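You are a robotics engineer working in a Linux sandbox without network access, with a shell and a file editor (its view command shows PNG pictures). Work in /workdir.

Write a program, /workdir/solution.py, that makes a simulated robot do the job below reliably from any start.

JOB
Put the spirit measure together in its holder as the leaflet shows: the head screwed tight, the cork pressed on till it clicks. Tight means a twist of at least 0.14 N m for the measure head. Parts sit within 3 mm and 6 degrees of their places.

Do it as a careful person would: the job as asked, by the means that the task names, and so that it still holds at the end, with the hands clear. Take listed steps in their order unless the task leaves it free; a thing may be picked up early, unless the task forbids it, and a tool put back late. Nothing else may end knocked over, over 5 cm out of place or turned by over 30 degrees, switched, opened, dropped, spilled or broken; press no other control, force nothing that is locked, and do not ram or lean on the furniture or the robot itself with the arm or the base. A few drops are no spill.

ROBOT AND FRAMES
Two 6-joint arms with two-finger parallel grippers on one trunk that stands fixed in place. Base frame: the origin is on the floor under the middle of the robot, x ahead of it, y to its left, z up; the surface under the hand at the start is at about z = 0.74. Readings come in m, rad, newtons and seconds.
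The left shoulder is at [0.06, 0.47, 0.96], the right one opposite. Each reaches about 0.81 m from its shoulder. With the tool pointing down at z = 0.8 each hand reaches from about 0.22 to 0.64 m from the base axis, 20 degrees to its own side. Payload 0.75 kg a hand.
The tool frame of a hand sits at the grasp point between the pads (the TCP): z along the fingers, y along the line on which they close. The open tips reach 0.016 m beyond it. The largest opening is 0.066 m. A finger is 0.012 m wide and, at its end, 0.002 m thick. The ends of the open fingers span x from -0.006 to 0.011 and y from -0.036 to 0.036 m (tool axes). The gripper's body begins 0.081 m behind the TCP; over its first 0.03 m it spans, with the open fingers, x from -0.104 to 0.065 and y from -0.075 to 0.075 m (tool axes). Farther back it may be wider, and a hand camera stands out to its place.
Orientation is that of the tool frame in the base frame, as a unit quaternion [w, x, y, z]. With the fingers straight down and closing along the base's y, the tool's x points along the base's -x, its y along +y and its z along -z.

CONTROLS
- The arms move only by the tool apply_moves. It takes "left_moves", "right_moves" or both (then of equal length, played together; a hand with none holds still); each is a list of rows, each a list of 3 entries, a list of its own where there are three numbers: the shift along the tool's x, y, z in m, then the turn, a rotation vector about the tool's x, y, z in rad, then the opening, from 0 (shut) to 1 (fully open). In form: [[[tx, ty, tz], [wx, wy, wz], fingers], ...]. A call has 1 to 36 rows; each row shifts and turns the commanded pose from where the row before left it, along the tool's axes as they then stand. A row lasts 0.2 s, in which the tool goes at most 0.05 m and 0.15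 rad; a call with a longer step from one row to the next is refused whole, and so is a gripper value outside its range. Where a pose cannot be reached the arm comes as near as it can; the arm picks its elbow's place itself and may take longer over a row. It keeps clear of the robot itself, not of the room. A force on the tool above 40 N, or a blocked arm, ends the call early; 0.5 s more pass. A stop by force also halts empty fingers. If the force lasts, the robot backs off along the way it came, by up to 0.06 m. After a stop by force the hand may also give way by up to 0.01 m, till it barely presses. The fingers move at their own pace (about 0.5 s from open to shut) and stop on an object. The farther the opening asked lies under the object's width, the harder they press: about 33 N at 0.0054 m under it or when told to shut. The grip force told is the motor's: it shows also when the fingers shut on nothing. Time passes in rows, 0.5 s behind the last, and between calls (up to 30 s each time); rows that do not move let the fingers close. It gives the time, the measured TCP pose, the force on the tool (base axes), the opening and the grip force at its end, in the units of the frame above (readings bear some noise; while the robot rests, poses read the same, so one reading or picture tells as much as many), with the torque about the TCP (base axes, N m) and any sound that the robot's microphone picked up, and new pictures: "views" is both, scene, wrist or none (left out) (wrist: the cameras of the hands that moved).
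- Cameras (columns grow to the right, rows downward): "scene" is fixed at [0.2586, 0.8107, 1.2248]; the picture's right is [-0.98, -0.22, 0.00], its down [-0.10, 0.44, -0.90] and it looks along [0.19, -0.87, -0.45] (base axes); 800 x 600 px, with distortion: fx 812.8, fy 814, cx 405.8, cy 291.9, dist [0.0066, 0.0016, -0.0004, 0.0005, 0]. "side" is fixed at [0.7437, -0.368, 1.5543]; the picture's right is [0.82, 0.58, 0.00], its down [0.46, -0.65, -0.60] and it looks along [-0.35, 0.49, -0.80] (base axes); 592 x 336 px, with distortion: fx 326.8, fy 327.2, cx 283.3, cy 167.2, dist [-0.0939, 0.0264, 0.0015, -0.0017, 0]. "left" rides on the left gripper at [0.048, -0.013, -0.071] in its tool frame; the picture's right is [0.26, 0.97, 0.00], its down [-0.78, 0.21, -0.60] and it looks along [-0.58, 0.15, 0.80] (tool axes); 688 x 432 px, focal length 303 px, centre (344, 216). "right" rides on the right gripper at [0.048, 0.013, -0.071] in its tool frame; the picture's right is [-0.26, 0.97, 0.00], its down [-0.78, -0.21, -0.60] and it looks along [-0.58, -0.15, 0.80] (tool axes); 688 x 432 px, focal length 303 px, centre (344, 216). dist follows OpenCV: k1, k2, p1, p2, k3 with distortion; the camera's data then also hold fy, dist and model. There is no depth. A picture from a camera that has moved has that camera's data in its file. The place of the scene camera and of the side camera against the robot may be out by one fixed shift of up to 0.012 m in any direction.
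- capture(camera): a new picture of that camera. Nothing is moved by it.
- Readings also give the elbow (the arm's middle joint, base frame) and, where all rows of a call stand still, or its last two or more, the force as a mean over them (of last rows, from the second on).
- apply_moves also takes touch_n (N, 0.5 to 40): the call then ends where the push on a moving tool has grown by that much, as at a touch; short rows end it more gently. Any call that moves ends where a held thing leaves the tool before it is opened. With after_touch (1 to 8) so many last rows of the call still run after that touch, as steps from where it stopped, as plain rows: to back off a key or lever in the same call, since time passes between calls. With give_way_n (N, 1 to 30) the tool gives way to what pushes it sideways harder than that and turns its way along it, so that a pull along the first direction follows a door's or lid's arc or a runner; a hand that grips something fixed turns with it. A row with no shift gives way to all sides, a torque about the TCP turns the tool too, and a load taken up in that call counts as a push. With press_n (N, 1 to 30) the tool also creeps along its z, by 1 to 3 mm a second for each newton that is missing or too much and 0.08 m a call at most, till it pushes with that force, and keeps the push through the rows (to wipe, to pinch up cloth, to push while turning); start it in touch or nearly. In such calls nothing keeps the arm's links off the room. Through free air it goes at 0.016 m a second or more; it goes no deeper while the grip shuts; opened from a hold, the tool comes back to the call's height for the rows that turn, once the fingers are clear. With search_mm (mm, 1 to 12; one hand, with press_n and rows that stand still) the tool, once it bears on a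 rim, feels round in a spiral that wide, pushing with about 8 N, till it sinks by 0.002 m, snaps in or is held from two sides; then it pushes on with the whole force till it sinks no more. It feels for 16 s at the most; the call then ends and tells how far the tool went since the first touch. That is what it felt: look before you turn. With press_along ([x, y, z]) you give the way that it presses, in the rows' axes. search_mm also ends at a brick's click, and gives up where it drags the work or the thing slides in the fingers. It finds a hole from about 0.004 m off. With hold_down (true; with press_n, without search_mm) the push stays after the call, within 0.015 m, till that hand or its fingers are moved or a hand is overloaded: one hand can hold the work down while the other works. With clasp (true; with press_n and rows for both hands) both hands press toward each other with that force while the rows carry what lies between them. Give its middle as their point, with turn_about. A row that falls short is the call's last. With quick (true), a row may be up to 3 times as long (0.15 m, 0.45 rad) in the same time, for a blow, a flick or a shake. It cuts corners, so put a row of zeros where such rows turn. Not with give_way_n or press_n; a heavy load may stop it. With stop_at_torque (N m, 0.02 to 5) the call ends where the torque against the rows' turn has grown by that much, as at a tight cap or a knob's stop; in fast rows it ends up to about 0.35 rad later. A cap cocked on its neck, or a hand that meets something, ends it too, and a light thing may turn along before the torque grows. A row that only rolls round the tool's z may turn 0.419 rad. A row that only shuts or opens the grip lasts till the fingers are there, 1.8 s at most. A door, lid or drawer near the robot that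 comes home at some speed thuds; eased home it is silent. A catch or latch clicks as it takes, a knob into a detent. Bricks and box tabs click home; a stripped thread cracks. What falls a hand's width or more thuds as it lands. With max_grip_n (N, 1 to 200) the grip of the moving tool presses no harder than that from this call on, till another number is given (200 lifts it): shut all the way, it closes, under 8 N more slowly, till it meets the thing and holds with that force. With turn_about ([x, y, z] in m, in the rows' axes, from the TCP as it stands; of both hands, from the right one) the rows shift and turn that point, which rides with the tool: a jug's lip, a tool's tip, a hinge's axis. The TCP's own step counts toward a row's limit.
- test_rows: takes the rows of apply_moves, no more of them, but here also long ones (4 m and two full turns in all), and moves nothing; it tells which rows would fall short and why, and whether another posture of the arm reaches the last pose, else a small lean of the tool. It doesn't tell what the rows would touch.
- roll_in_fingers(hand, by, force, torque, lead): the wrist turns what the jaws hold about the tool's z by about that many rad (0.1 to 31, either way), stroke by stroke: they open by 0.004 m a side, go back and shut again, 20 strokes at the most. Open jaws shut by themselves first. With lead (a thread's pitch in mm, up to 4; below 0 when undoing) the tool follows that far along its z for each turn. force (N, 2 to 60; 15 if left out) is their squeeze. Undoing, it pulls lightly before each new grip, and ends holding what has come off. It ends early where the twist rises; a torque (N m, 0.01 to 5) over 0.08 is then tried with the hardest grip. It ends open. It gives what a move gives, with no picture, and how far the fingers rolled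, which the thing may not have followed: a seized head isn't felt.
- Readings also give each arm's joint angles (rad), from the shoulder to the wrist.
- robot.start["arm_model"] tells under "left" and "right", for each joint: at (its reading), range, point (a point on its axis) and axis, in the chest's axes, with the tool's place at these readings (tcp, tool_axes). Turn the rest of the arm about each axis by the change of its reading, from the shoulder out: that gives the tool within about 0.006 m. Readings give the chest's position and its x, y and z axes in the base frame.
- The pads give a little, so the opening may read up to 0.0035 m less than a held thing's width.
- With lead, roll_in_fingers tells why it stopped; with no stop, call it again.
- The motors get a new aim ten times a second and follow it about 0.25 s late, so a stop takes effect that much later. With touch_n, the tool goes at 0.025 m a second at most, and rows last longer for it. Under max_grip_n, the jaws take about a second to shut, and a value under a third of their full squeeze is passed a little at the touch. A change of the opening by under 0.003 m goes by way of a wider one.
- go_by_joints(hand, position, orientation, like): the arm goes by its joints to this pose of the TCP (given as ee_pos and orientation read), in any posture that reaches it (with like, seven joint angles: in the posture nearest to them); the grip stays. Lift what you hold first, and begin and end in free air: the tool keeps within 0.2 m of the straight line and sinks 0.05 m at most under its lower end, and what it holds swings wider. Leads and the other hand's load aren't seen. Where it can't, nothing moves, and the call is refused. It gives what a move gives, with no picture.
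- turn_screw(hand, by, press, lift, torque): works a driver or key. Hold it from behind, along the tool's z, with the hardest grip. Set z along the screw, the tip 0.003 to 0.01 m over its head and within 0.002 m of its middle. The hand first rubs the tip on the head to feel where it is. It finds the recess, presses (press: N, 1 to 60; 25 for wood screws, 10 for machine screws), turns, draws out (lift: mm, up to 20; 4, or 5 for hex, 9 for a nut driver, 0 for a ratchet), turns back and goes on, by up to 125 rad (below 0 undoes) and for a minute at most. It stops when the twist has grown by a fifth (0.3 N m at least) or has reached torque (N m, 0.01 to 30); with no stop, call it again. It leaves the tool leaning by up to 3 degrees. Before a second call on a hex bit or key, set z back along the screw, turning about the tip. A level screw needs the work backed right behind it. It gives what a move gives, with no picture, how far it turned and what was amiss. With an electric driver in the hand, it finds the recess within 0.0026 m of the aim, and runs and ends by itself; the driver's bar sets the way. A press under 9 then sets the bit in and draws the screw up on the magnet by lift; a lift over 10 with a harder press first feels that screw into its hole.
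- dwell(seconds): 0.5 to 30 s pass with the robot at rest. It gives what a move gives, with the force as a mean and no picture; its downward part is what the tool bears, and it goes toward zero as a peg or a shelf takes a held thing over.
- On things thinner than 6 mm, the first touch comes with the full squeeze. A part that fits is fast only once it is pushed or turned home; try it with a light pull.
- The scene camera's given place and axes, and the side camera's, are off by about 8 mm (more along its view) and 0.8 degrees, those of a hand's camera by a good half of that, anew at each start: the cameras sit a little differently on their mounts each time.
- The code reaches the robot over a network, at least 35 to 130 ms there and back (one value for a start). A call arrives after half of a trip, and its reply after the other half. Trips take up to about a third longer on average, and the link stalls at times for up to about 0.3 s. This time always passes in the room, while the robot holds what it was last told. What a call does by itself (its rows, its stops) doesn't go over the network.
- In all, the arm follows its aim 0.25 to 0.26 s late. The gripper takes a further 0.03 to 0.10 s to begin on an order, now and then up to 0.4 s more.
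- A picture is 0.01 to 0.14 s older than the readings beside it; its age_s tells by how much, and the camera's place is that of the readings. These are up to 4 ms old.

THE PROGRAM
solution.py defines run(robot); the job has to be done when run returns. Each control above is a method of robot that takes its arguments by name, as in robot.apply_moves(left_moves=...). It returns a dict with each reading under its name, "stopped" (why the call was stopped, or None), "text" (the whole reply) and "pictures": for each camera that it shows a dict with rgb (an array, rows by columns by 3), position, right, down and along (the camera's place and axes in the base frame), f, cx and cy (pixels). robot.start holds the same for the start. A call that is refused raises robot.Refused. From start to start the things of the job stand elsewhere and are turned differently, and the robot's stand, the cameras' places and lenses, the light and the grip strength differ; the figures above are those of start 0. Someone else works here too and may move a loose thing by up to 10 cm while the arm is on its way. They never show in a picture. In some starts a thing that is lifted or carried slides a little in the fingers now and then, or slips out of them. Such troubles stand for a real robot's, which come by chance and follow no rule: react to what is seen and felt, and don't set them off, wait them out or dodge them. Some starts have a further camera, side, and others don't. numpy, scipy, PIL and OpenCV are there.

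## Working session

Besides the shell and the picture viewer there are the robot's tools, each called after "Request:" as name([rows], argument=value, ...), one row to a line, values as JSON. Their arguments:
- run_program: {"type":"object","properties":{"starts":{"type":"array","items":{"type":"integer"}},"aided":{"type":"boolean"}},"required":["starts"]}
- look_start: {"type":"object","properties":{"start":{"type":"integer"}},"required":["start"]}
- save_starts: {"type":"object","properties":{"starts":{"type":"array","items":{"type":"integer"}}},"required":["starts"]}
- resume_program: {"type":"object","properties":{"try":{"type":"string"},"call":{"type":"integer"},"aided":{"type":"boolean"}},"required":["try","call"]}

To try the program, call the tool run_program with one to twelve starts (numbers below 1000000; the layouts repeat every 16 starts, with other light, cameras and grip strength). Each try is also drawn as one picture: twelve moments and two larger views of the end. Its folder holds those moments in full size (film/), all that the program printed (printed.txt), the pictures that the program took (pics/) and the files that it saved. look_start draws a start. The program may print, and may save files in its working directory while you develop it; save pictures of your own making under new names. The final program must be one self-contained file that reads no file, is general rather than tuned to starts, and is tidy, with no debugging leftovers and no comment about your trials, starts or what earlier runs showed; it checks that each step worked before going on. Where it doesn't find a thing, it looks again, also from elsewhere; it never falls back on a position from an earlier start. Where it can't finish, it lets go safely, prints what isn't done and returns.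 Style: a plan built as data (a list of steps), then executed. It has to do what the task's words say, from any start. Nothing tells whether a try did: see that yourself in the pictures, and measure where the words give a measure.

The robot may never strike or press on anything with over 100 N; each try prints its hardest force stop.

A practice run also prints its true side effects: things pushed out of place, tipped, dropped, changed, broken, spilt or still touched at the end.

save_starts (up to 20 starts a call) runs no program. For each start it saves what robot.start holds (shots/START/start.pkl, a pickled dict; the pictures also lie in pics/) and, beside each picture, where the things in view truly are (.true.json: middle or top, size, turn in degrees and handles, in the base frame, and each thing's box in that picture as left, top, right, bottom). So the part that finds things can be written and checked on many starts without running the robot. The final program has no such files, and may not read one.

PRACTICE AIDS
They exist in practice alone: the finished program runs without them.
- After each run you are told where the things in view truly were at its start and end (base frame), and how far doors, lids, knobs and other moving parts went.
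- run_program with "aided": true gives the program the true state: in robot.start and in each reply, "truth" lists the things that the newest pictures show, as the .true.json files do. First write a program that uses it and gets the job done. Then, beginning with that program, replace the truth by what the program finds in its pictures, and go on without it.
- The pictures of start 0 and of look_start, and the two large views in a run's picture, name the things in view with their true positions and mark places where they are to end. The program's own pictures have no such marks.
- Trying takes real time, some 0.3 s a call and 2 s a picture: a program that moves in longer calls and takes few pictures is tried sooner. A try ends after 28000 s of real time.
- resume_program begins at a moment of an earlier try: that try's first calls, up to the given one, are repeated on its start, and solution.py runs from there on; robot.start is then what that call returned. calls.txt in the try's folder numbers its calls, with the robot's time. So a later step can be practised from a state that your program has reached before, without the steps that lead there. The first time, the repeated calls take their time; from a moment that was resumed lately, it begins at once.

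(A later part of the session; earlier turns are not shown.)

```bash
cd /workdir; cat dev/mock.py; ls runs | tail -30; grep -E "stroke|SCREW|probe" runs/022_start34/log.txt | cut -c1-220 | head -50
```

```text
"""dev only: kinematic stand-in for the robot"""
import pickle, numpy as np, lib
from lib import *
class Mock:
    class Refused(Exception): pass
    def __init__(s,start=0):
        s.start=pickle.load(open(f'/workdir/shots/{start}/start.pkl','rb')); s.t=0; s.A={k:Arm(s,k) for k in SIDES}; s.q={k:s.A[k].q.copy() for k in SIDES}; s.aim={k:s.A[k].aim.copy() for k in SIDES}; s.w={k:.066 for k in SIDES}; s.rows=0; s.calls=0
    def reply(s,pics=()):
        r=dict(s.start,stopped=None,text='',time=round(s.t,1),pictures={k:s.start['pictures'][k] for k in pics}); s.calls+=1
        for k in SIDES:
            r[k+'_ee_pos']=np.round(forward(s.q[k])[:3,3]+s.A[k].shoulder,4); r[k+'_joint angles']=np.round(np.insert(s.q[k]*([-1,1,1,-1,1,-1] if k=='left' else 1),2,0),3); r[k+'_grip_width']=s.w[k]
        return r
    def apply_moves(s,**kw):
        for k in SIDES:
            for t,w,g in kw.get(k+'_moves',()):
                s.aim[k]=s.aim[k]@twist(np.r_[t,w]); c=backward(s.aim[k]); s.t+=.2; s.rows+=1
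                if c[2]<.25 or c[4]<.1 or c[1]>1.22: print('MOCK limit',k,c)
                c=c-DROOP*.8; s.q[k]=np.clip(s.q[k],c-BACKLASH*1.25,c+BACKLASH*1.25); s.w[k]=g*.066
        s.t+=.6; return s.reply()
    def capture(s,camera): return s.reply([camera])
013_start7
014_start0
014_start7
015_start7
016_start2
016_start7
017_start7
018_start1
018_start4
019_start0
019_start10
019_start2
020_start0
020_start10
020_start2
020_start5
021_start16
021_start18
021_start19
021_start21
021_start23
021_start26
022_start32
022_start34
022_start35
022_start36
022_start39
022_start40
022_start42
022_start44
SCREW right 20 tilt 0.48 t 423.8
  stroke 0 w 0.0492 m -0.03 turn 1.70 1.70 dt 4.8 w 0.0492 m 0.09 f [-6.1 -8.7  2.7] off [1.7 0.7 0.8] []
  stroke 1 w 0.05 m -0.05 turn 1.70 3.40 dt 5.2 w 0.05 m 0.08 f [-5.6 -8.8 -0.1] off [0.8 0.6 0.1] []
  stroke 2 w 0.05 m -0.06 turn 1.71 5.11 dt 4.8 w 0.05 m 0.06 f [-5.3 -9.5  0. ] off [-0.7  1.6 -1.3] []
  stroke 3 w 0.0488 m 0.07 turn 1.71 6.81 dt 4.8 w 0.0488 m 0.11 f [-5.6 -8.2  3.7] off [ 0.5  0.9 -0.1] []
  stroke 4 w 0.0492 m 0.07 turn 1.71 8.52 dt 6.0 w 0.0488 m 0.08 f [-5.6 -9.1  2.2] off [ 0.9 -0.  -0.2] []
  stroke 5 w 0.05 m -0.01 turn 1.70 10.22 dt 5.6 w 0.05 m 0.1 f [-5.5 -7.9  1.6] off [0.  1.2 0.5] []
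  stroke 6 w 0.05 m 0.01 turn 1.72 11.94 dt 5.6 w 0.05 m 0.13 f [-6.3 -9.2  0.8] off [0.7 1.3 0.1] []
  stroke 7 w 0.0492 m -0.09 turn 1.69 13.63 dt 4.9 w 0.0488 m 0.07 f [-5.1 -8.7  1.1] off [0.7 0.7 0.4] []
  stroke 8 w 0.0488 m -0.08 STOP right stopped in row 3 (right hand): the torque grew by the amount asked; the commanded pose is now the measured one []
SCREWED [ 0.4  0.2 -3.1]
  probe 0 turn 0.002 m [-0.27, 0.21, 0.11] f [2.8 3.  4.1] w 0.0485 off [ 0.1 -0.1 -0.1] lead [ 1.  7.  8. -5. -6. 10.] []
  probe 1 turn 0.018 m [-0.21, 0.27, 0.08] f [4.2 3.8 5.3] w 0.0485 off [ 0.9  0.3 -0.1] lead [ 2.  4. 11. -9. -5.  7.] []
  probe 2 turn 0.032 m [0.11, 0.14, 0.09] f [3.1 2.4 7.3] w 0.0485 off [ 1.1  0.7 -0.2] lead [  2.   7.   4. -13.   6.   7.] []
  probe 3 turn 0.045 m [0.02, 0.23, 0.11] f [5.5 3.4 6. ] w 0.0485 off [ 1.1  0.7 -0.2] lead [ 1.  7.  5. -7.  5. -0.] []
  probe 4 turn 0.055 m [0.03, 0.26, 0.06] f [5.6 4.7 6.3] w 0.0485 off [ 1.1  0.7 -0.3] lead [ 1.  6.  6. -7.  5. -0.] []
  probe 5 turn 0.064 m [0.14, 0.17, 0.06] f [3.3 3.3 5.9] w 0.0485 off [ 1.1  0.8 -0.2] lead [ 1.  5.  8. -6.  2. -1.] []
  probe 6 turn 0.067 m [0.14, 0.22, 0.09] f [1.8 1.  5.9] w 0.0485 off [ 1.   0.9 -0.2] lead [ 1.  5.  9. -9.  0.  8.] []
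  probe 7 turn 0.081 m [-0.18, 0.37, 0.05] f [3.8 3.3 7.5] w 0.0485 off [ 1.   0.8 -0.3] lead [ 1.  6.  6. -6.  4.  2.] []
  probe 8 turn 0.089 m [-0.23, 0.33, 0.07] f [4.3 2.  6.6] w 0.0485 off [ 1.   0.8 -0.2] lead [  1.   7.   3. -10.   7.   8.] []
  probe 9 turn 0.103 m [0.15, 0.18, 0.09] f [1.1 0.7 6.3] w 0.0485 off [ 1.   0.9 -0.2] lead [ 1.  6.  6. -9.  4.  2.] []
  probe 10 turn 0.108 m [-0.19, 0.3, 0.1] f [3.7 2.1 6.6] w 0.0485 off [ 1.2  0.9 -0.3] lead [  2.   5.   8. -10.   2.   9.] []
  probe 11 turn 0.119 m [0.14, 0.16, 0.03] f [0.5 0.5 5.9] w 0.0485 off [ 1.2  1.  -0.3] lead [ 2.  3. 12. -8. -2.  5.] []
  probe 12 turn 0.129 m [0.05, 0.16, 0.04] f [5.5 3.2 7. ] w 0.0485 off [ 1.   0.7 -0.3] lead [  1.   9.  -1. -11.  13.  10.] []
  probe 13 turn 0.144 m [0.15, 0.13, 0.05] f [2.7 1.5 4.8] w 0.0485 off [ 0.9  0.9 -0.3] lead [ 0.  7.  3. -4.  7. -3.] []
  probe 14 turn 0.145 m [-0.07, 0.06, 0.05] f [4.3 3.2 4.4] w 0.0485 off [ 0.9  0.8 -0.2] lead [  2.   7.   3. -11.   7.  12.] []
  probe 15 turn 0.160 m [-0.21, 0.26, 0.07] f [4.2 4.  8.1] w 0.0485 off [ 1.3  0.8 -0.3] lead [  3.   5.   7. -13.   3.   8.] []
  probe 16 turn 0.173 m [0.14, 0.16, 0.08] f [4.  3.9 5.9] w 0.0485 off [ 1.1  0.8 -0.3] lead [ 1.  6.  5. -7.  5. -0.] []
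  probe 17 turn 0.175 m [-0.21, 0.22, 0.11] f [5.9 5.7 6.9] w 0.0485 off [ 1.   0.6 -0.4] lead [  3.   7.   1. -15.   9.  15.] []
  probe 18 turn 0.188 m [0.12, 0.13, 0.05] f [1.2 0.2 4.7] w 0.0485 off [ 1.   0.9 -0.3] lead [  2.   7.   2. -11.   8.   9.] []
  probe 19 turn 0.191 m [-0.23, 0.24, 0.11] f [4.8 3.5 6.6] w 0.0485 off [ 1.1  0.8 -0.3] lead [  3.   4.   7. -15.   1.  18.] []
  probe 20 turn 0.220 m [0.06, 0.23, 0.04] f [4.  3.4 6.6] w 0.0485 off [ 1.3  0.9 -0.3] lead [  2.   4.   9. -10.   1.  10.] []
  probe 21 turn 0.249 m [0.16, 0.11, 0.04] f [3.6 4.1 6.2] w 0.0485 off [ 1.   0.9 -0.4] lead [  1.  10.  -6. -12.  20.   9.] []
  probe 22 turn 0.271 m [-0.03, 0.16, 0.06] f [2.2 1.2 4.4] w 0.0485 off [ 0.9  0.9 -0.4] lead [  1.   8.  -2. -10.  14.   9.] []
  probe 23 turn 0.298 m [-0.2, 0.3, 0.02] f [4.7 3.3 6.7] w 0.0485 off [ 1.3  1.  -0.5] lead [  2.   5.   3. -12.   9.   8.] []
  probe 24 turn 0.326 m [0.13, 0.16, 0.06] f [5. 5. 6.] w 0.0485 off [ 1.2  1.1 -0.4] lead [ 1.  5.  5. -3.  7. -2.] []
  probe 25 turn 0.344 m [-0.11, 0.21, 0.04] f [4.8 4.3 6.2] w 0.0485 off [ 1.3  1.  -0.5] lead [  3.   5.   3. -15.   9.  14.] []
  probe 26 turn 0.366 m [-0.15, 0.14, 0.04] f [5.6 5.5 5.8] w 0.0485 off [ 1.2  0.9 -0.5] lead [  4.   6.   1. -16.  11.  17.] []
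  probe 27 turn 0.388 m [-0.21, 0.15, 0.06] f [5. 5. 6.] w 0.0485 off [ 1.2  0.8 -0.6] lead [  4.   6.   2. -17.  10.  22.] []
  probe 28 turn 0.412 m [-0.13, 0.13, 0.04] f [3.3 2.7 3.8] w 0.0485 off [ 1.2  0.9 -0.5] lead [  4.   6.   2. -16.   9.  22.] []
  probe 29 turn 0.440 m [-0.24, 0.19, 0.06] f [5.1 6.  6.3] w 0.0485 off [ 1.1  1.  -0.6] lead [  3.   4.   5. -13.   5.  16.] []
  probe 30 turn 0.463 m [-0.12, 0.11, 0.04] f [2.5 2.6 4. ] w 0.0485 off [ 1.   1.  -0.5] lead [  3.   6.   2. -12.   9.  16.] []
  probe 31 turn 0.486 m [-0.04, 0.03, 0.02] f [2.9 2.9 4. ] w 0.0485 off [ 0.9  1.  -0.6] lead [  3.   6.   2. -13.   8.  18.] []
  probe 32 turn 0.511 m [0.0, 0.05, 0.05] f [1.6 1.8 3.3] w 0.0485 off [ 1.   0.8 -0.5] lead [  3.   6.   1. -11.   9.  17.] []
  probe 33 turn 0.536 m [0.02, 0.01, 0.0] f [1.1 2.4 2.2] w 0.0485 off [ 0.9  0.8 -0.6] lead [  3.   6.   2. -10.   8.  16.] []
  probe 34 turn 0.564 m [0.02, 0.0, 0.0] f [0.6 1.5 1. ] w 0.0485 off [ 0.7  0.7 -0.5] lead [ 2.  7. -1. -5. 11.  9.] []
  probe 35 turn 0.588 m [0.13, -0.12, 0.05] f [ 0.4 -0.5 -0.3] w 0.0485 off [ 0.5  0.7 -0.5] lead [ 1.  8. -2. -1. 11.  6.] []
```

```bash
cd /workdir; for d in runs/020_* runs/021_* runs/022_*; do echo "== $d"; grep -E "^  stroke|^SCREW|TRUE head" $d/log.txt | tail -n 4 | cut -c1-200; done; ls runs/022_start34; tail -n 30 runs/022_start34/printed.txt
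```

```text
== runs/020_start0
== runs/020_start10
== runs/020_start2
== runs/020_start5
== runs/021_start16
== runs/021_start18
== runs/021_start19
== runs/021_start21
== runs/021_start23
  stroke 12 w 0.049 m [0.03, 0.05, -0.02] turn 1.7 21.99 m [0.04, -0.03, 0.02] f [-5.9  2.4  7.8] off [-3.1 -7.8  4.8] ["left joints allow a turn about the tool's z of: [2.094, -4.014]"]
  stroke 13 w 0.049 m [0.07, 0.05, 0.0] turn 1.65 23.65 m [-0.01, -0.12, 0.14] f [-6.3 21.7  4.1] off [19.1 26.5 -5.6] ["left joints allow a turn about the tool's z of: [2.094, -4.014]"]
  stroke 14 w 0.049 m [-0.01, -0.06, -0.03] turn 1.73 25.38 m [-0.17, -0.21, 0.12] f [ -9.8 -13.5  -0.9] off [-22.4 -31.4   1.5] ["left joints allow a turn about the tool's z of: [2.094, -4.014]"]
  stroke 15 w 0.0493 m [0.06, 0.02, 0.01] turn 1.74 27.12 m [-0.06, -0.11, 0.09] f [ -4.2 -17.6   0.1] off [-22.2 -32.    0.9] ["left joints allow a turn about the tool's z of: [2.094, -4.014]"]
== runs/021_start26
== runs/022_start32
   TRUE head [0.479, 0.08, 0.859] 116.0 1 err [ 5.  -2.6 -1.5] body err [ 3.2 -2.9 -1.2] 1
   TRUE head [0.48, 0.08, 0.859] 109.0 0 err [ 4.  -2.6 -1.5] body err [ 3.2 -2.9 -1.2] 0
   TRUE head [0.48, 0.08, 0.859] 102.0 0 err [ 4.  -2.6 -1.5] body err [ 3.2 -2.9 -1.2] 0
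   TRUE head [0.479, 0.08, 0.859] 95.0 0 err [ 5.  -2.6 -1.5] body err [ 3.2 -2.9 -1.2] 0
== runs/022_start34
   TRUE head [0.481, -0.019, 0.856] 136.0 0 err [-1.6  0.7 -1.2] body err [-2.1  0.6 -0.6] 0
   TRUE head [0.481, -0.019, 0.856] 129.0 0 err [-1.6  0.7 -1.2] body err [-2.1  0.6 -0.6] 0
   TRUE head [0.481, -0.019, 0.856] 122.0 0 err [-1.6  0.7 -1.2] body err [-2.1  0.6 -0.6] 0
   TRUE head [0.48, -0.02, 0.856] 114.0 0 err [-0.6  1.7 -1.2] body err [-1.1  0.6 -0.6] 0
== runs/022_start35
   TRUE head [0.531, 0.031, 0.856] 143.0 1 err [-5.7  1.2 -1.1] body err [-5.2  2.  -0.2] 1
   TRUE head [0.531, 0.031, 0.856] 136.0 1 err [-5.7  1.2 -1.1] body err [-5.2  2.  -0.2] 1
   TRUE head [0.532, 0.031, 0.856] 129.0 1 err [-6.7  1.2 -1.1] body err [-6.2  1.  -0.2] 1
   TRUE head [0.53, 0.032, 0.857] 121.0 2 err [-4.7  0.2 -2.1] body err [-5.2  1.  -2.2] 2
== runs/022_start36
== runs/022_start39
== runs/022_start40
   TRUE head [0.481, 0.081, 0.859] 155.0 1 err [ 0.5 -3.2 -1.6] body err [ 1.6 -2.  -1. ] 1
   TRUE head [0.481, 0.081, 0.859] 148.0 0 err [ 0.5 -3.2 -1.6] body err [ 1.6 -2.  -1. ] 0
   TRUE head [0.481, 0.081, 0.859] 141.0 0 err [ 0.5 -3.2 -1.6] body err [ 1.6 -2.  -1. ] 0
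   TRUE head [0.481, 0.081, 0.859] 134.0 1 err [ 0.5 -3.2 -1.6] body err [ 1.6 -2.  -1. ] 1
== runs/022_start42
   TRUE head [0.481, 0.029, 0.859] 59.0 0 err [-1.1  0.5 -0.6] body err [-2.3  1.1  0. ] 0
   TRUE head [0.481, 0.029, 0.859] 52.0 0 err [-1.1  0.5 -0.6] body err [-2.3  1.1  0. ] 0
   TRUE head [0.48, 0.029, 0.859] 44.0 0 err [-0.1  0.5 -0.6] body err [-1.3  1.1  0. ] 0
   TRUE head [0.479, 0.03, 0.859] 38.0 1 err [ 0.9 -0.5 -0.6] body err [-1.3  0.1  0. ] 1
== runs/022_start44
   TRUE head [0.532, -0.069, 0.859] -159.0 1 err [-5.  -2.6 -2.2] body err [-4.2 -2.2 -1. ] 1
   TRUE head [0.532, -0.069, 0.859] -167.0 1 err [-5.  -2.6 -2.2] body err [-4.2 -2.2 -1. ] 1
   TRUE head [0.531, -0.07, 0.859] -174.0 0 err [-4.  -1.6 -2.2] body err [-4.2 -1.2 -1. ] 0
   TRUE head [0.53, -0.071, 0.859] 179.0 0 err [-3.  -0.6 -2.2] body err [-3.2 -0.2 -1. ] 0
calls.txt
film
film.png
keep
log.txt
pics
printed.txt
rec.pkl
solution.py
The measure is put together.
t 689.9 cpu 87
```

```bash
cd /workdir; cat dev/snap.py dev/r3.py dev/k6.py; cat src/70_calibrate.py
```

```text
"""dev only: light pickles of the program's state"""
import pickle,glob,cv2,numpy as np,sys,io
def _make(cls): return _G[0][cls].__new__(_G[0][cls])
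_G=[None]
def _setpic(o,st):
    o.__dict__.update(st); o.image=cv2.imdecode(st['image'],-1).astype(np.float32)/64; o.cover=cv2.imdecode(st['cover'],-1).astype(np.float32)/7000; o.cover[o.cover>8.9]=9; o.maps={}
def _set(o,st): o.__dict__.update(st)
class P(pickle.Pickler):
    def reducer_override(s,o):
        n=type(o).__name__
        if isinstance(o,type) or n not in ('Picture','Arm','Cell','Choice','Part'): return NotImplemented
        st=dict(o.__dict__)
        if n=='Picture':
            st['image']=cv2.imencode('.png',(np.round(o.image*4)*16).astype(np.uint16))[1]; st['cover']=cv2.imencode('.png',(o.cover*7000).astype(np.uint16))[1]; st['maps']={}
            return _make,(n,),st,None,None,_setpic
        if 'robot' in st: st['robot']=None
        if n=='Arm':
            st['reply']={k:v for k,v in o.reply.items() if k not in('pictures','truth')}
            if not s.full: st['view']=None
        return _make,(n,),st,None,None,_set
def dump(o,f):
    with open(f,'wb') as h: p=P(h); p.full='check' in f; p.dump(o)
def load(f,G=None):
    if G is None:
        import lib; G=vars(lib)
    _G[0]=G
    return pickle.load(open(f,'rb'))
def checkpoint(t,start,G):
    import re
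    for lg in sorted(glob.glob('/workdir/runs/*/log.txt'),reverse=True):
        for m in re.finditer(r'CHECK step (\d+) call \d+ t ([\d.]+)',open(lg).read()):
            if abs(float(m[2])-t)<.5:
                D=load(glob.glob(lg[:-7]+f'keep/*_check_{m[1]}.pkl')[-1],G)
                if all(np.linalg.norm(np.subtract(D['cell'].arms[0].reply[k+'_ee_pos'],start[k+'_ee_pos']))<.004 for k in('left','right')): return D
    raise SystemExit('no checkpoint')
"""calls of a try between two times: r3.py run side t0 t1"""
from dv import *
import rec,sys
np.set_printoptions(precision=2,suppress=True,linewidth=220)
L=rec.load('../runs/'+sys.argv[1]); side=sys.argv[2]; t0,t1=map(float,sys.argv[3:5])
from scipy.spatial.transform import Rotation as Ro
prev=None
for k,(n,kw,r) in enumerate(L):
    if not isinstance(r,dict) or side+'_ee_pos' not in r: continue
    w,x,y,z=r[side+'_orientation']; R=Ro.from_quat([x,y,z,w]).as_matrix()
    if t0<=r['time']<=t1 and n!='capture':
        rows=kw.get(side+'_moves',[]); s=''
        if rows: s='%d rows first %s %s'%(len(rows),prev@rows[0][0]*1e3,prev@rows[0][1]*1e3)
        m=np.array(r[side+'_moment'])
        print(k,'%.1f'%r['time'],s,'| p',np.array(r[side+'_ee_pos'])*1e3,'f',r[side+'_contact_force'],'m',m,'roll %.2f'%(m@R[:,2]/R[2,2]),'w %.1f'%(r[side+'_grip_width']*1e3),'STOP'*bool(r['stopped']))
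    prev=R
from dv import *
import mock,sys
np.set_printoptions(precision=3,suppress=True,linewidth=200)
for s in map(int,sys.argv[1:]):
    m=mock.Mock(s); D=pickle.load(open(f'/tmp/surv{s}.pkl','rb')); c=Cell(m); c.places=dict(D['places']); c.surveyed=True
    for a,e in zip(c.arms,D['errors']): a.errors=e
    if len(sys.argv)<4: print({k:v[:3,3] for k,v in c.places.items()})
    out=[]
    for p in PARTS.values():
        try:
            ch=choose(c,p,seat_of(c,p),(p.release*MM,p.clear*MM)); out.append('%s %s %.2f t%.2f'%(p.name[:3],ch.arm.side[0],ch.cost,np.arccos(-ch.grasp[2,2]))); c.places[p.name]=seat_of(c,p)@pose(about_z(ch.turn))
        except Trouble as e: out.append(p.name+' NONE'); c.places[p.name]=seat_of(c,p)
        c.built.append(p.name)
    print(s,c.places['holder'][:2,3],' | '.join(out))
# ---------------------------------------------------------------- calibration on the holder

ERROR_SIGMA = np.array([0.015, 0.015, 0.015, 0.04, 0.04, 0.04] + [0.005] * 3 + [0.008, 0.012, 0.006] + [0.005] * 3 + [0.01] * 3)
VIEW_NOISE = np.array([0.2 * MM] * 3 + [0.002] * 3)
VIEWS_PER_ARM = 6


def holder_guesses(pictures):
    """Where the holder may be, the likeliest place first."""
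    tiles = [standing(*spot) for spot in lattice(np.arange(0.3, 0.7, 0.08), span(0.4, 0.08), np.arange(12) * np.pi / 12)]
    found = []
    for picture in pictures:
        for frame in peaks(sweep("holder", tiles, 0.04, 0.004, [picture], 2.0), 4, 0.03):
            frame, _, tally = refine("holder", frame, [picture], [0.01] * 3 + [0.02, 0.02, 0.2], [5, 4, 3, 2])
            found.append((share(tally), standing(*frame[:2, 3], bearing(frame[:3, 0]))))
    return peaks(found, 5, 0.04)


def see_holder(picture, guess, reach):
    """The holder's pose in a hand camera's frame and its covariance, or None if it doesn't show."""
    turns = [guess @ pose(about_z(turn)) for turn in span(3 * reach, 0.06)]
    frames = [shifted(turned, UP * height) for turned in turns for height in span(reach / 3, 0.006)]
    best = None
    for frame in peaks(sweep("holder", frames, reach, 0.002, [picture], 2.5), 3, 0.002):
        frame, information, tally = refine("holder", frame, [picture], [0.02] * 3 + [0.1] * 3, [6, 5, 4, 3, 2, 2])
        if best is None or share(tally) > best[0]:
            best = share(tally), inverse(picture.pose) @ frame, np.linalg.inv(information) + np.diag(VIEW_NOISE ** 2)
    return best[1:] if best[0] > 0.5 else None


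def see_fingers(arm, pictures):
    """How the camera sits on the hand, from the open fingers in its pictures, and the covariance of that."""
    def sights(x):
        return [Sight(picture, FINGER_EDGES[sign], inverse(arm.mount @ twist(x)) @ pose(None, (0, sign * OPENING / 2, 0)))
                for picture in pictures for sign in (-1, 1)]

    shifts = lattice(span(0.013, 0.0008), span(0.013, 0.0008), span(0.014, 0.002))
    scores = 0
    for sight in sights(np.zeros(6)):
        scores = scores + sight.trace(10).match(shifts, 2.5)[0]
    starts = peaks([(scores[k], pose(None, -shifts[k])) for k in np.argsort(-scores)[:200]], 3, 0.003)
    fits = [fit(sights, ERROR_SIGMA[12:], [6, 4, 3, 2, 2], np.r_[start[:3, 3], 0, 0, 0]) for start in starts]
    x, information, _ = max(fits, key=lambda result: share(result[2]))
    return x, np.linalg.inv(information) * len(pictures)


def mismatch(camera, place, seen):
    off = inverse(camera @ seen) @ place
    return np.r_[off[:3, 3], rotation_vector(off[:3, :3])]


def whitener(covariance):
    return np.linalg.inv(np.linalg.cholesky(covariance))


class Calibration:
    """The errors of both arms, and the places of the things, that best explain all views of them."""

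    def __init__(self, cell):
        self.cell, self.views, self.fingers = cell, [], {}
        self.information = np.diag(1 / np.tile(ERROR_SIGMA, 2) ** 2)

    def columns(self, arm):
        first = 18 * self.cell.arms.index(arm)
        return slice(first, first + 18)

    def places(self, x):
        names = dict.fromkeys(view[1] for view in self.views)
        return {name: pose(about_z(turn) @ self.cell.places[name][:3, :3], self.cell.places[name][:3, 3] + (dx, dy, 0))
                for name, (dx, dy, turn) in zip(names, x[36:].reshape(-1, 3))}

    def residuals(self, x):
        places, rows = self.places(x), [x[:36] / np.tile(ERROR_SIGMA, 2), x[36:]]
        for arm, (mount, covariance) in self.fingers.items():
            rows.append(whitener(covariance) @ (x[self.columns(arm)][12:] - mount))
        cameras = {p: p.arm.camera_at(p.q, x[self.columns(p.arm)]) for p in {view[0] for view in self.views}}
        for picture, name, seen, weight in self.views:
            off = weight @ mismatch(cameras[picture], places[name], seen)
            rows.append(off * np.sqrt(np.log1p(off @ off / 16) / (off @ off / 16 + 1e-12)))
        return np.concatenate(rows)

    def solve(self):
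        x = np.r_[self.cell.arms[0].errors, self.cell.arms[1].errors, np.zeros(3 * len({view[1] for view in self.views}))]
        result = least_squares(self.residuals, x, x_scale=0.01, max_nfev=12, ftol=1e-3)
        self.information = result.jac.T @ result.jac
        for arm in self.cell.arms:
            arm.errors = result.x[self.columns(arm)]
        self.cell.places.update(self.places(result.x))

    def add_landmark(self, name, pictures):
        """Take in the views of a thing that stands on the table; its turn counts for nothing, its size for little."""
        for picture, frame, information, score in judge(name, self.cell.places[name], pictures, self.cell.places):
            if score > 0.4:
                eye = inverse(frame) @ picture.pose[:, 3]
                covariance = np.eye(6)
                covariance[:3, :3] = np.linalg.inv(information)[:3, :3] + np.outer(eye[:3], eye[:3]) * 0.02 ** 2
                covariance[:3, :3] += np.eye(3) * (0.4 * MM) ** 2
                self.views.append((picture, name, inverse(picture.pose) @ frame, whitener(covariance)))

    def next_view(self, arm, plain):
        """The viewpoint that tells the most; a plain one has the holder in the middle of the picture."""
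        holder = self.cell.places["holder"]
        doubt = np.linalg.inv(self.information)[self.columns(arm), self.columns(arm)]

        def gain(q):
            seen = inverse(arm.camera_at(q)) @ holder
            slopes = slopes_of(lambda errors: mismatch(arm.camera_at(q, errors), holder, seen), arm.errors)
            slopes = slopes / VIEW_NOISE[:, None] / (seen[2, 3] / 0.2) ** 2
            return np.linalg.slogdet(np.eye(6) + slopes @ doubt @ slopes.T)[1] - 0.7 * np.abs(q - arm.q).max()

        options = self.cell.viewpoints(arm, holder[:3, 3], (0.19, 0.32), 300, (0, 0.7), 0.1 if plain else 0.4)
        q = max(options, key=gain, default=None)
        if q is None:
            raise Trouble(f"the {arm.side} hand cannot look at the holder")
        return q

    def views_of(self, arm):
        return [view[0] for view in self.views if view[0].arm is arm]

    def add_view(self, arm):
        first = not self.views_of(arm)
        self.cell.travel(arm, self.next_view(arm, first))
        picture = self.cell.picture(arm.side)
        seen = see_holder(picture, self.cell.places["holder"], 0.05 if first else 0.02)
        if seen:
            self.views.append((picture, "holder", seen[0], whitener(seen[1])))
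            self.fingers[arm] = see_fingers(arm, [view.masked(robot=False) for view in self.views_of(arm)[-4:]])
            self.solve()
            picture.update()
        return bool(seen)

    def run(self):
        """Find the holder, and look at it from all round with both hands."""
        cell = self.cell
        for arm in cell.arms:
            arm.grip(OPENING)
        fixed = [cell.picture(name, shot) for name, shot in cell.robot.start["pictures"].items() if name not in SIDES]
        for guess in holder_guesses(fixed):
            cell.places["holder"] = guess
            arm = cell.arms[int(guess[1, 3] < 0)]
            cell.park(arm.partner)
            if any(self.add_view(arm) for _ in range(2)):
                break
        else:
            raise Trouble("the holder is not to be seen")
        for arm in (arm, arm.partner):
            cell.park(arm.partner)
            for _ in range(3 * VIEWS_PER_ARM):
                if len(self.views_of(arm)) < VIEWS_PER_ARM:
                    self.add_view(arm)
            if len(self.views_of(arm)) < VIEWS_PER_ARM:
                raise Trouble(f"the {arm.side} camera does not make out the holder")
```

```bash
cd /workdir; grep -E "^  stroke|^SCREW|TRUE head" runs/021_start23/log.txt | cut -c1-150 | sed 's/\["left.*//' | tail -n 36; cat runs/022_start34/calls.txt | tail -n 3; grep CHECK runs/022_start34/log.txt runs/022_start35/log.txt
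```

```text
SCREW left 35 tilt 0.23 t 469.0
  stroke 0 w 0.0507 m [0.06, 0.04, 0.03] turn 1.7 1.7 m [-0.03, -0.04, 0.05] f [-8.6  6.8  3.8] off [ 1.1 -1.3 -0.3] 
  stroke 1 w 0.0501 m [-0.05, -0.06, -0.01] turn 1.69 3.38 m [-0.08, -0.08, 0.06] f [-9.4  6.4  2. ] off [ 0.1 -1.4 -3.6] 
  stroke 2 w 0.049 m [0.04, 0.01, 0.01] turn 1.69 5.07 m [-0.18, -0.11, 0.08] f [-9.2  5.8  3.3] off [ 0.4 -1.7 -1.1] 
  stroke 3 w 0.0501 m [-0.05, -0.06, -0.04] turn 1.69 6.76 m [-0.12, -0.13, 0.1] f [-8.3  6.6  3.9] off [ 0.5 -1.2 -1.2] 
  stroke 4 w 0.0504 m [-0.05, -0.07, -0.02] turn 1.69 8.45 m [-0.07, -0.06, 0.1] f [-8.8  7.2  3.7] off [ 0.8 -1.1 -0.9] 
  stroke 5 w 0.0504 m [0.0, -0.08, -0.02] turn 1.69 10.14 m [-0.02, -0.09, 0.05] f [-9.2  6.7  3.8] off [ 1.  -1.2 -0.4] 
  stroke 6 w 0.0498 m [0.02, 0.05, 0.01] turn 1.69 11.84 m [-0.01, -0.12, 0.07] f [-9.6  7.   4.7] off [ 1.4 -0.8  0.1] 
  stroke 7 w 0.0493 m [0.11, 0.15, 0.03] turn 1.69 13.53 m [-0.2, -0.11, 0.1] f [-7.   5.7  3.1] off [ 0.  -0.5 -2.8] 
  stroke 8 w 0.0498 m [0.17, 0.09, 0.03] turn 1.69 15.22 m [-0.05, -0.19, 0.11] f [-7.   6.3  2.1] off [ 0.   0.  -3.1] 
  stroke 9 w 0.0504 m [-0.11, -0.04, -0.03] turn 1.69 16.91 m [0.0, -0.16, 0.09] f [-8.5  5.6  3. ] off [ 0.5 -0.7 -1. ] 
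  stroke 10 w 0.0504 m [0.18, 0.12, 0.03] turn 1.69 18.6 m [-0.02, -0.13, 0.16] f [-9.   5.8  3.1] off [ 0.4 -1.1 -1.1] 
  stroke 11 w 0.0498 m [-0.01, -0.07, -0.03] turn 1.69 20.29 m [-0.06, -0.1, 0.11] f [-8.8  6.9  3.4] off [ 0.5 -0.9 -1.1] 
  stroke 12 w 0.049 m [0.03, 0.05, -0.02] turn 1.7 21.99 m [0.04, -0.03, 0.02] f [-5.9  2.4  7.8] off [-3.1 -7.8  4.8] 
  stroke 13 w 0.049 m [0.07, 0.05, 0.0] turn 1.65 23.65 m [-0.01, -0.12, 0.14] f [-6.3 21.7  4.1] off [19.1 26.5 -5.6] 
  stroke 14 w 0.049 m [-0.01, -0.06, -0.03] turn 1.73 25.38 m [-0.17, -0.21, 0.12] f [ -9.8 -13.5  -0.9] off [-22.4 -31.4   1.5] 
  stroke 15 w 0.0493 m [0.06, 0.02, 0.01] turn 1.74 27.12 m [-0.06, -0.11, 0.09] f [ -4.2 -17.6   0.1] off [-22.2 -32.    0.9] 
506 684.7 s apply_moves
507 686.5 s apply_moves
508 689.9 s apply_moves
runs/022_start34/log.txt:CHECK step 1 call 50 t 113.6 cpu 44
runs/022_start34/log.txt:CHECK step 2 call 51 t 114.8 cpu 44
runs/022_start34/log.txt:CHECK step 3 call 92 t 161.0 cpu 51
runs/022_start34/log.txt:CHECK step 4 call 133 t 213.7 cpu 58
runs/022_start34/log.txt:CHECK step 5 call 181 t 266.6 cpu 62
runs/022_start34/log.txt:CHECK step 6 call 227 t 320.2 cpu 67
runs/022_start34/log.txt:CHECK step 7 call 269 t 370.7 cpu 72
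runs/022_start34/log.txt:CHECK step 8 call 317 t 423.8 cpu 77
runs/022_start34/log.txt:CHECK step 9 call 384 t 566.0 cpu 80
runs/022_start34/log.txt:CHECK step 10 call 450 t 637.0 cpu 86
runs/022_start35/log.txt:CHECK step 1 call 52 t 119.2 cpu 45
runs/022_start35/log.txt:CHECK step 2 call 53 t 120.4 cpu 45
runs/022_start35/log.txt:CHECK step 3 call 92 t 168.9 cpu 52
runs/022_start35/log.txt:CHECK step 4 call 173 t 255.8 cpu 60
runs/022_start35/log.txt:CHECK step 5 call 217 t 308.6 cpu 64
runs/022_start35/log.txt:CHECK step 6 call 312 t 422.3 cpu 75
runs/022_start35/log.txt:CHECK step 7 call 362 t 480.7 cpu 79
runs/022_start35/log.txt:CHECK step 8 call 416 t 540.1 cpu 83
runs/022_start35/log.txt:CHECK step 9 call 493 t 692.7 cpu 86
runs/022_start35/log.txt:CHECK step 10 call 574 t 781.4 cpu 91
```

```bash
cd /workdir; for d in runs/022_*; do echo $d $(stat -c '%w' $d/rec.pkl | cut -c12-19) $(stat -c '%y' $d/rec.pkl | cut -c12-19) $(tail -n1 $d/calls.txt); done; free -m; df -h /workdir | tail -1; du -sh runs
```

```text
runs/022_start32 00:53:41 01:20:54 574 690.3 s apply_moves
runs/022_start34 00:54:32 01:22:31 508 689.9 s apply_moves
runs/022_start35 00:53:40 01:27:55 631 839.5 s apply_moves
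runs/022_start36 00:54:24 01:22:26 658 749.1 s apply_moves
runs/022_start39 00:54:34 01:26:15 572 744.4 s apply_moves
runs/022_start40 00:54:33 01:28:04 740 863.6 s apply_moves
runs/022_start42 00:53:41 01:27:50 755 885.1 s apply_moves
runs/022_start44 00:53:42 01:29:19 814 869.9 s apply_moves
               total        used        free      shared  buff/cache   available
Mem:            3987         387        3078          13         776        3600
Swap:              0           0           0
/dev/vda        252G  6.7G   75G   9% /
4.8G	runs
```

```bash
cd /workdir; cat src/30_vision.py src/60_find.py
```

```text
# ---------------------------------------------------------------- pictures and outlines

WIRE_RADIUS = 0.6 * MM


def camera_pose(shot):
    left, _, right = np.linalg.svd(np.array([shot["right"], shot["down"], shot["along"]]).T)
    return pose(left @ right, shot["position"])


def sample(image, pixels, outside=0.0):
    """The image's values at an array of (column, row) places."""
    count = pixels.size // 2
    places = np.zeros((count // 256 + 1, 256, 2), np.float32)
    places.reshape(-1, 2)[:count] = np.clip(pixels.reshape(-1, 2), -99, 9999)
    values = cv2.remap(image, places, None, cv2.INTER_LINEAR, borderValue=(outside,) * 4)
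    return values.reshape((-1,) + image.shape[2:])[:count].reshape(pixels.shape[:-1] + image.shape[2:])


def lattice(*axes):
    return np.stack(np.meshgrid(*axes, indexing="ij"), -1).reshape(-1, len(axes)).astype(float)


def span(reach, step):
    return np.arange(-round(reach / step), round(reach / step) + 1) * step


class Picture:
    """A picture, its camera's pose, and how near the robot itself comes at each pixel."""

    def __init__(self, shot):
        self.focal = np.float32([shot["f"], shot.get("fy", shot["f"])])
        self.centre = np.float32([shot["cx"], shot["cy"]]) - 0.5
        rgb = np.ascontiguousarray(shot["rgb"])
        if "dist" in shot:
            lens = np.vstack([np.c_[np.diag(self.focal), self.centre], UP])
            rgb = cv2.undistort(rgb, lens, np.array(shot["dist"], float))
        self.image = cv2.GaussianBlur(rgb.astype(np.float32), (0, 0), 0.7)
        self.pose = camera_pose(shot)
        self.cover = np.full(rgb.shape[:2], 9.0, np.float32)
        self.arm, self.postures, self.maps = None, {}, {}

    def pixels(self, seen):
        """Pixels of points given in the camera's frame."""
        return seen[..., :2] / np.maximum(seen[..., 2:], 0.005) * self.focal + self.centre

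    def shows(self, seen):
        return (seen[..., 2] > 0.02) & (sample(self.cover, self.pixels(seen), -999.0) > seen[..., 2])

    def update(self):
        """Set the camera's pose, and what the robot hides, by the arms' present calibration."""
        if self.arm:
            self.pose = self.arm.camera_at(self.q)
        self.cover[:], self.maps = 9.0, {}
        for arm, (q, jaws) in self.postures.items():
            self.hide_behind(apply(arm.tool_at(q), hand_hulls(arm.side, jaws)))
            if arm is not self.arm:
                self.hide_behind(limb_hulls(arm, q))
        return self

    @property
    def q(self):
        return self.postures[self.arm][0]

    def moved(self, camera):
        """The same picture, taken to be from another pose of its camera."""
        other = copy.copy(self)
        other.pose = camera
        return other

    def masked(self, hulls=(), robot=True):
        """The same picture with more of it hidden, or with the robot in plain view."""
        other = copy.copy(self)
        other.cover, other.maps = np.where(robot, self.cover, np.float32(9)), {}
        other.hide_behind(hulls)
        return other

    def hide_behind(self, hulls):
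        for hull in hulls:
            seen = apply(inverse(self.pose), hull)
            if seen[:, 2].min() > 0.004:
                mask = np.zeros(self.cover.shape, np.uint8)
                corners = cv2.convexHull(np.clip(self.pixels(seen), -5000, 5000).astype(np.int32))
                cv2.fillConvexPoly(mask, corners, 1)
                cv2.polylines(mask, [corners], True, 1, 5)
                np.minimum(self.cover, seen[:, 2].min(), out=self.cover, where=mask > 0)

    def directions(self, blur):
        """At each pixel, the direction of the edges nearby as a doubled angle, and whether the robot leaves it free."""
        if blur not in self.maps:
            gx, gy = (cv2.Sobel(self.image, -1, *order, scale=1 / 8) for order in ((1, 0), (0, 1)))
            doubled = np.dstack([(gx * gx - gy * gy).sum(2), 2 * (gx * gy).sum(2)])
            strength, free = np.hypot(doubled[..., :1], doubled[..., 1:]), self.cover[..., None] > 8
            spread = cv2.GaussianBlur(free * np.dstack([doubled, strength]) / (strength + 40), (0, 0), blur)
            self.maps = {blur: free * np.dstack([spread[..., :2] / (spread[..., 2:] + 0.25), free])}
        return self.maps[blur]

    def edges(self, pixels, normals, reach):
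        """How far along its normal each pixel is from the likeliest edge, and how clear that edge is."""
        along = span(reach + 2, 0.5)
        sideways = normals[:, ::-1] * [1, -1]
        strips = sample(self.image, pixels[:, None, None] + along[:, None, None] * normals[:, None, None]
                        + np.array([-1.5, 0, 1.5])[:, None] * sideways[:, None, None])
        across = np.linalg.norm((strips[:, 3:] - strips[:, :-3]).mean(2), axis=2) / 1.5
        skew = np.linalg.norm(strips[:, 2:-2, 2] - strips[:, 2:-2, 0], axis=2) / 3
        middle, places = across[:, 1:-1], along[2:-3] + 0.25
        peak = (middle >= across[:, :-2]) & (middle > across[:, 2:]) & (middle > 2 * skew[:, 1:])
        clarity = peak * middle ** 2 / (middle ** 2 + 16)
        best, rows = (clarity * np.exp(-0.5 * (places / (0.6 * reach)) ** 2)).argmax(1), np.arange(len(pixels))
        a, b, c = (across[rows, best + k] for k in range(3))
        return places[best] + np.clip(0.25 * (a - c) / np.minimum(a - 2 * b + c, -1e-6), -0.5, 0.5), clarity[rows, best]


class Shape:
    """A thing's form in its own frame, given in millimetres.

    profile: (radius, height) round a turned part; rings (radius, height), sides (radius, height,
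    radius, height), lines and wires (points along them): the edges that show; faces: parallelograms that hide;
    solids: (half length, half width, bottom, top) of boxes, or (radius, bottom, top) of cylinders.
    """

    def __init__(self, profile=(), rings=(), sides=(), lines=(), wires=(), faces=(), solids=()):
        profile = np.reshape(profile, (-1, 2)) * MM
        self.cones = np.c_[profile[:-1], profile[1:]]
        self.rings = np.reshape(rings, (-1, 2)) * MM
        self.sides = np.reshape(sides, (-1, 4)) * MM
        self.lines = np.reshape(lines, (-1, 2, 3)) * MM
        self.wires = [np.multiply(wire, MM) for wire in wires]
        faces = np.reshape(faces, (-1, 3, 3)) * MM
        u, v = faces[:, 1] - faces[:, 0], faces[:, 2] - faces[:, 0]
        self.corners, self.flatten = faces[:, 0], np.linalg.inv(np.stack([u, v, np.cross(u, v)], 1))
        self.solids = [np.multiply(solid, MM) for solid in solids]

    def outline(self, eye, spacing):
        """Points and directions along all edges, hidden or not, for an eye in the thing's frame."""
        lines, facing, points, directions = list(self.lines), bearing(eye), [], []
        for r0, z0, r1, z1 in self.sides:
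            cosine = (r0 + (r1 - r0) * (eye[2] - z0) / (z1 - z0)) / (norm(eye[:2]) + 1e-9)
            for sign in (-1, 1) if abs(cosine) < 1 else ():
                lines.append(np.array([[r0, 0, z0], [r1, 0, z1]]) @ about_z(facing + sign * np.arccos(cosine)).T)
        for a, b in lines:
            count = max(1, round(norm(b - a) / spacing))
            points.append(a + np.outer((np.arange(count) + 0.5) / count, b - a))
            directions.append(np.tile(unit(b - a), (count, 1)))
        for radius, z in self.rings:
            angles = facing + np.linspace(0, 2 * np.pi, max(8, int(2 * np.pi * radius / spacing)), endpoint=False)
            points.append(np.c_[radius * np.cos(angles), radius * np.sin(angles), np.full(len(angles), z)])
            directions.append(np.c_[-np.sin(angles), np.cos(angles), 0 * angles])
        for wire in self.wires:
            every = max(1, round(spacing / norm(wire[1] - wire[0])))
            along, ways = wire[::every], unit(np.gradient(wire, axis=0))[::every]
            points += [along + sign * WIRE_RADIUS * unit(np.cross(ways, eye - along)) for sign in (-1, 1)]
            directions += [ways, ways]
        return np.vstack(points), np.vstack(directions)

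    def hides(self, points, eye):
        """Which points the thing hides from the eye."""
        rays, hidden = eye - points, np.zeros(len(points), bool)
        least = 0.6 * MM / np.linalg.norm(rays, axis=1)
        with np.errstate(all="ignore"):
            r0, z0, r1, z1 = self.cones.T[..., None]
            z1 = z1 + 2e-5 * (z1 == z0)
            slope = (r1 - r0) / (z1 - z0)
            radius = r0 + slope * (points[:, 2] - z0)
            a = (rays[:, :2] ** 2).sum(1) - (slope * rays[:, 2]) ** 2
            b = (points[:, :2] * rays[:, :2]).sum(1) - radius * slope * rays[:, 2]
            root = np.sqrt(b * b - a * ((points[:, :2] ** 2).sum(1) - radius ** 2))
            for t in ((-b - root) / a, (root - b) / a):
                share = (points[:, 2] + t * rays[:, 2] - z0) / (z1 - z0)
                hidden |= ((t > least) & (t < 1) & (share > 0) & (share < 1)).any(0)
            start, way = (points - self.corners[:, None]) @ self.flatten, rays @ self.flatten
            t = -start[..., 2] / way[..., 2]
            hit = start[..., :2] + t[..., None] * way[..., :2]
            return hidden | ((t > least) & (t < 1) & (np.abs(hit - 0.5) < 0.5).all(2)).any(0)

    def distance(self, points):
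        """How far points in the thing's frame are from it."""
        nearest = np.full(len(points), 9.0)
        for *half, bottom, top in self.solids:
            level = np.abs(points[:, :2]) if len(half) == 2 else np.hypot(points[:, :1], points[:, 1:2])
            out = np.c_[level - half, np.maximum(bottom - points[:, 2], points[:, 2] - top)]
            nearest = np.minimum(nearest, np.linalg.norm(np.maximum(out, 0), axis=1) + np.minimum(out.max(1), 0))
        return nearest

    def clouds(self):
        """Points round each of the solids."""
        clouds = []
        for *half, bottom, top in self.solids:
            level = (lattice([-1, 1], np.linspace(-1, 1, 7)) * half if len(half) == 2 else
                     np.array([about_z(angle)[:2, 0] for angle in np.arange(12) * np.pi / 6]) * half)
            clouds.append(np.vstack([np.c_[level, np.full(len(level), z)] for z in np.linspace(bottom, top, 3)]))
        return clouds


class Sight:
    """A shape as one picture should show it; `frame` and the frames of `others` are in the camera's."""

    def __init__(self, picture, shape, frame, others=()):
        self.picture, self.shape, self.frame, self.others = picture, shape, frame, others

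    def trace(self, spacing=4, everywhere=False):
        """Find the visible points of the outline, their pixels and their normals."""
        eye = inverse(self.frame)[:3, 3]
        points, directions = self.shape.outline(eye, spacing * norm(eye) / self.picture.focal[0])
        seen = apply(self.frame, points)
        keep = (everywhere | self.picture.shows(seen)) & ~self.shape.hides(points, eye)
        for shape, frame in self.others:
            keep[keep] = ~shape.hides(apply(inverse(frame), seen[keep]), inverse(frame)[:3, 3])
        self.points, self.seen = points[keep], seen[keep]
        self.pixels = self.picture.pixels(self.seen)
        ahead = self.picture.pixels(apply(self.frame, self.points + 1e-4 * directions[keep]))
        self.normals = unit(ahead - self.pixels)[:, ::-1] * [-1, 1]
        return self

    def match(self, shifts, blur):
        """For many shifts in the camera's frame: the outline's summed agreement with the edges, and its points in view."""
        x, y = self.normals.T
        weights = np.zeros((len(x), 3, 2), np.float32)
        weights[:, 0, 0], weights[:, 1, 0], weights[:, 2, 1] = x * x - y * y, 2 * x * y, 1
        seen, maps, sums = self.seen.astype(np.float32), self.picture.directions(blur), []
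        for batch in np.array_split(shifts.astype(np.float32), len(shifts) * len(seen) // 100000 + 1):
            values = sample(maps, self.picture.pixels(batch[:, None] + seen))
            sums.append(values.reshape(len(batch), -1) @ weights.reshape(-1, 2))
        return np.vstack(sums).T


def fit(sights, sigma, reaches, start=None):
    """Find the x, near zero within sigma, for which the outlines sights(x) lie on the pictures' edges.

    Gives x, its information matrix, and for each sight the points on an edge and the points in view.
    """
    prior = np.diag(1 / np.square(sigma))
    x = np.zeros(len(prior)) if start is None else np.array(start, float)
    for reach in reaches:
        nudged, rows = [sights(x + 1e-6 * axis) for axis in np.eye(len(x))], []
        for k, sight in enumerate(sights(x)):
            picture = sight.trace().picture
            moves = np.array([picture.pixels(apply(other[k].frame, sight.points)) for other in nudged]) - sight.pixels
            rows.append(((moves * sight.normals).sum(2).T / 1e-6, *picture.edges(sight.pixels, sight.normals, reach)))
        slopes, offsets, clarity = (np.concatenate(column) for column in zip(*rows))
        step, scale = np.zeros(len(x)), max(0.5, reach / 4)
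        for _ in range(4):
            weights = clarity / (scale ** 2 + (offsets - slopes @ step) ** 2) / 4
            information = slopes.T @ (slopes * weights[:, None]) + prior
            step = np.linalg.solve(information, slopes.T @ (weights * offsets) - prior @ x)
        x = x + step
    tally = np.array([((clear * (np.abs(off - slope @ step) < 0.9)).sum(), len(off)) for slope, off, clear in rows])
    return x, information, tally


def share(tally):
    """The part of an outline that lies on edges; few points in view count for little."""
    hits, points = np.reshape(tally, (-1, 2)).sum(0)
    return hits / (points + 8)
# ---------------------------------------------------------------- finding things

TINT_AXES = np.array([[1 / 3, 1, -0.5], [1 / 3, 0, 1], [1 / 3, -1, -0.5]])


def sight_of(picture, name, frame, others=None):
    """A thing as a picture should show it, partly hidden by the `others` in front of it."""
    to_camera, eye = inverse(picture.pose), picture.pose[:3, 3]
    ray = unit(frame[:3, 3] - eye)
    near = [(SHAPES[other], to_camera @ place) for other, place in (others or {}).items()
            if other != name and other in RADIUS and norm(place[:3, 3] - eye - ray * (ray @ (place[:3, 3] - eye))) < 0.14]
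    return Sight(picture, SHAPES[name], to_camera @ frame, near)


def tint_match(name, frame, shifts, picture):
    """How well the colours at a thing's place suit it, from 0 to 1, for many shifts."""
    if name not in TINTS:
        return 1.0
    (radius, height), tint, spread = TINTS[name]
    probes = apply(frame, np.array([about_z(k * np.pi / 3) @ (radius, 0, height) for k in range(6)]) * MM)
    colours = sample(picture.image, picture.pixels(apply(inverse(picture.pose), shifts[:, None] + probes)))
    return np.exp(-0.5 * (((np.log(colours + 4) @ TINT_AXES - tint) / spread) ** 2).sum(2)).mean(1)


def scan(name, frame, shifts, pictures, blur, others=None):
    """How well a thing agrees with the pictures at each of many small shifts from a pose."""
    total, count = np.zeros(len(shifts)), 20
    some = frame[:3, 3] + shifts[::len(shifts) // 12 + 1]
    for picture in pictures:
        if name == "leaflet" or picture.shows(apply(inverse(picture.pose), some)).any():
            sight = sight_of(picture, name, frame, others).trace(2.5 * blur, True)
            if len(sight.points):
                agreement, points = sight.match(shifts @ picture.pose[:3, :3], blur)
                weight = min(1, 40 / len(sight.points))
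                total += weight * agreement * (0.3 + 0.7 * tint_match(name, frame, shifts, picture))
                count += weight * points
    return total / count


def peaks(candidates, count, spacing):
    """The best of (score, pose) pairs that lie well apart."""
    best = []
    for score, frame in sorted(candidates, key=lambda pair: -pair[0]):
        if len(best) < count and all(norm(frame[:3, 3] - other[:3, 3]) > spacing for other in best):
            best.append(frame)
    return best


def sweep(name, frames, reach, step, pictures, blur, others=None):
    """The best level shift from each of some poses, as (score, pose) pairs."""
    shifts = lattice(span(reach, step), span(reach, step), [0])
    scores = [scan(name, frame, shifts, pictures, blur, others) for frame in frames]
    return [(score.max(), shifted(frame, shifts[score.argmax()])) for score, frame in zip(scores, frames)]


def refine(name, frame, pictures, sigma, reaches, others=None):
    """Fit a thing's pose, starting from a guess; sigma is along and about its own axes.

    Gives the pose, its information matrix and the tally of its outline.
    """
    x, information, tally = fit(lambda x: [sight_of(p, name, frame @ twist(x), others) for p in pictures], sigma, reaches)
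    return frame @ twist(x), information, tally


def ground(places, name, points):
    """How high above the table a thing would stand at some points; not a number where there is no room for it."""
    heights = np.zeros(len(points))
    for other, place in places.items():
        local = apply(inverse(place), points)
        x, y = np.abs(local[:, :2].T)
        if other == name:
            continue
        if other == "leaflet":
            heights[(local[:, 0] > 0) & (y < 0.21)] = np.nan
        elif other in RADIUS:
            level = points * (1, 1, 0) + UP * middle(other, place)[2]
            heights[SHAPES[other].distance(apply(inverse(place), level)) < min(RADIUS.get(name, 0) - 0.004, 0.008)] = np.nan
        else:
            length, width, _, top = SHAPES[other].solids[0]
            on_peg = (other == "board") & (np.hypot(wrap(x, PEG_SPACING), y) < 0.012) & (x < length)
            heights[(x < length + 0.004) & (y < width + 0.004)] += 0.008 if name in RADIUS else np.nan
            heights[on_peg] += PEG_HEIGHT - top if name == "seal" else np.nan
    return heights


def middle(name, frame):
    return frame[:3, 3] + frame[:3, 2] * HEIGHT.get(name, 0) / 2


def silhouettes(places):
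    """Convex pieces that cover the leaflet and the parts."""
    hulls = [apply(frame, cloud) for name, frame in places.items() if name in RADIUS for cloud in SHAPES[name].clouds]
    if "leaflet" in places:
        for u, v in lattice(np.arange(4), np.arange(-3, 3)):
            hulls.append(apply(places["leaflet"], lattice([u, u + 1], [v, v + 1]) @ [[48.3, 0, 66.3], [0, 70, 0]] * MM))
    return hulls


def freedom(name):
    """How far a fit may shift and turn a thing that stands somewhere."""
    return [0.005] * 3 + [0.01, 0.01, 1e-4 if name in RADIUS and name != "body" else 0.1]


def judge(name, frame, pictures, places):
    """Fit a thing in each picture that shows it well. Gives (picture, pose, information, share) for each."""
    verdicts = []
    for picture in pictures:
        sight = sight_of(picture, name, frame, places).trace()
        whole = len(sight_of(picture, name, frame).trace(everywhere=True).points)
        if len(sight.points) > max(12, whole * (0.55 if name in RADIUS else 0.25)):
            start = sweep(name, [frame], 0.004, 0.001, [picture], 1.5, places)[0][1]
            fitted, information, tally = refine(name, start, [picture], freedom(name), [4, 3, 2, 2], places)
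            tint = np.mean(tint_match(name, fitted, np.zeros((1, 3)), picture))
            verdicts.append((picture, fitted, information, share(tally) * min(1, 0.5 + tint)))
    return verdicts


def upright_rests(name):
    turns = {"leaflet": span(0.36, 0.06), "board": np.arange(15) * np.pi / 15, "body": np.arange(4) * np.pi / 4}
    return [pose(about_z(turn)) for turn in turns.get(name, [0])]


def search(name, rests, centres, pictures, places):
    """The score and the pose of the likeliest place within 0.05 of some centres, for a thing that rests in one of some ways."""
    others = {other: frame for other, frame in places.items() if other != name}
    views = [picture.masked(silhouettes(others)) for picture in pictures]
    step = {"leaflet": 0.007, "board": 0.007, "body": 0.004, "head": 0.004, "seal": 0.004}.get(name, 0.0025)
    found, shifts = [], lattice(span(0.05, step), span(0.05, step), [0])
    for centre in centres:
        shifts[:, 2] = ground(others, name, shifts + (*centre, 0))
        free = shifts[np.isfinite(shifts[:, 2])]
        for rest in rests if len(free) else ():
            frame = standing(*centre) @ rest
            scores = scan(name, frame, free, views, max(2.0, step / 0.002))
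            found.append((scores.max(), shifted(frame, free[scores.argmax()])))
    best = []
    for frame in peaks(found, 6, 0.02):
        turns = span(0.8, 0.1) if name == "body" else span(0.12, 0.03) if name not in RADIUS else [0]
        frames = [pose(about_z(turn) @ frame[:3, :3], frame[:3, 3]) for turn in turns]
        frame = max(sweep(name, frames, 0.008, 0.002, views, 2.0), key=lambda pair: pair[0])[1]
        verdicts = judge(name, frame, pictures, others)
        best.append((sum(verdict[3] for verdict in verdicts) / (len(verdicts) + 0.3), frame))
    return max(best, key=lambda pair: pair[0], default=(0, None))
```

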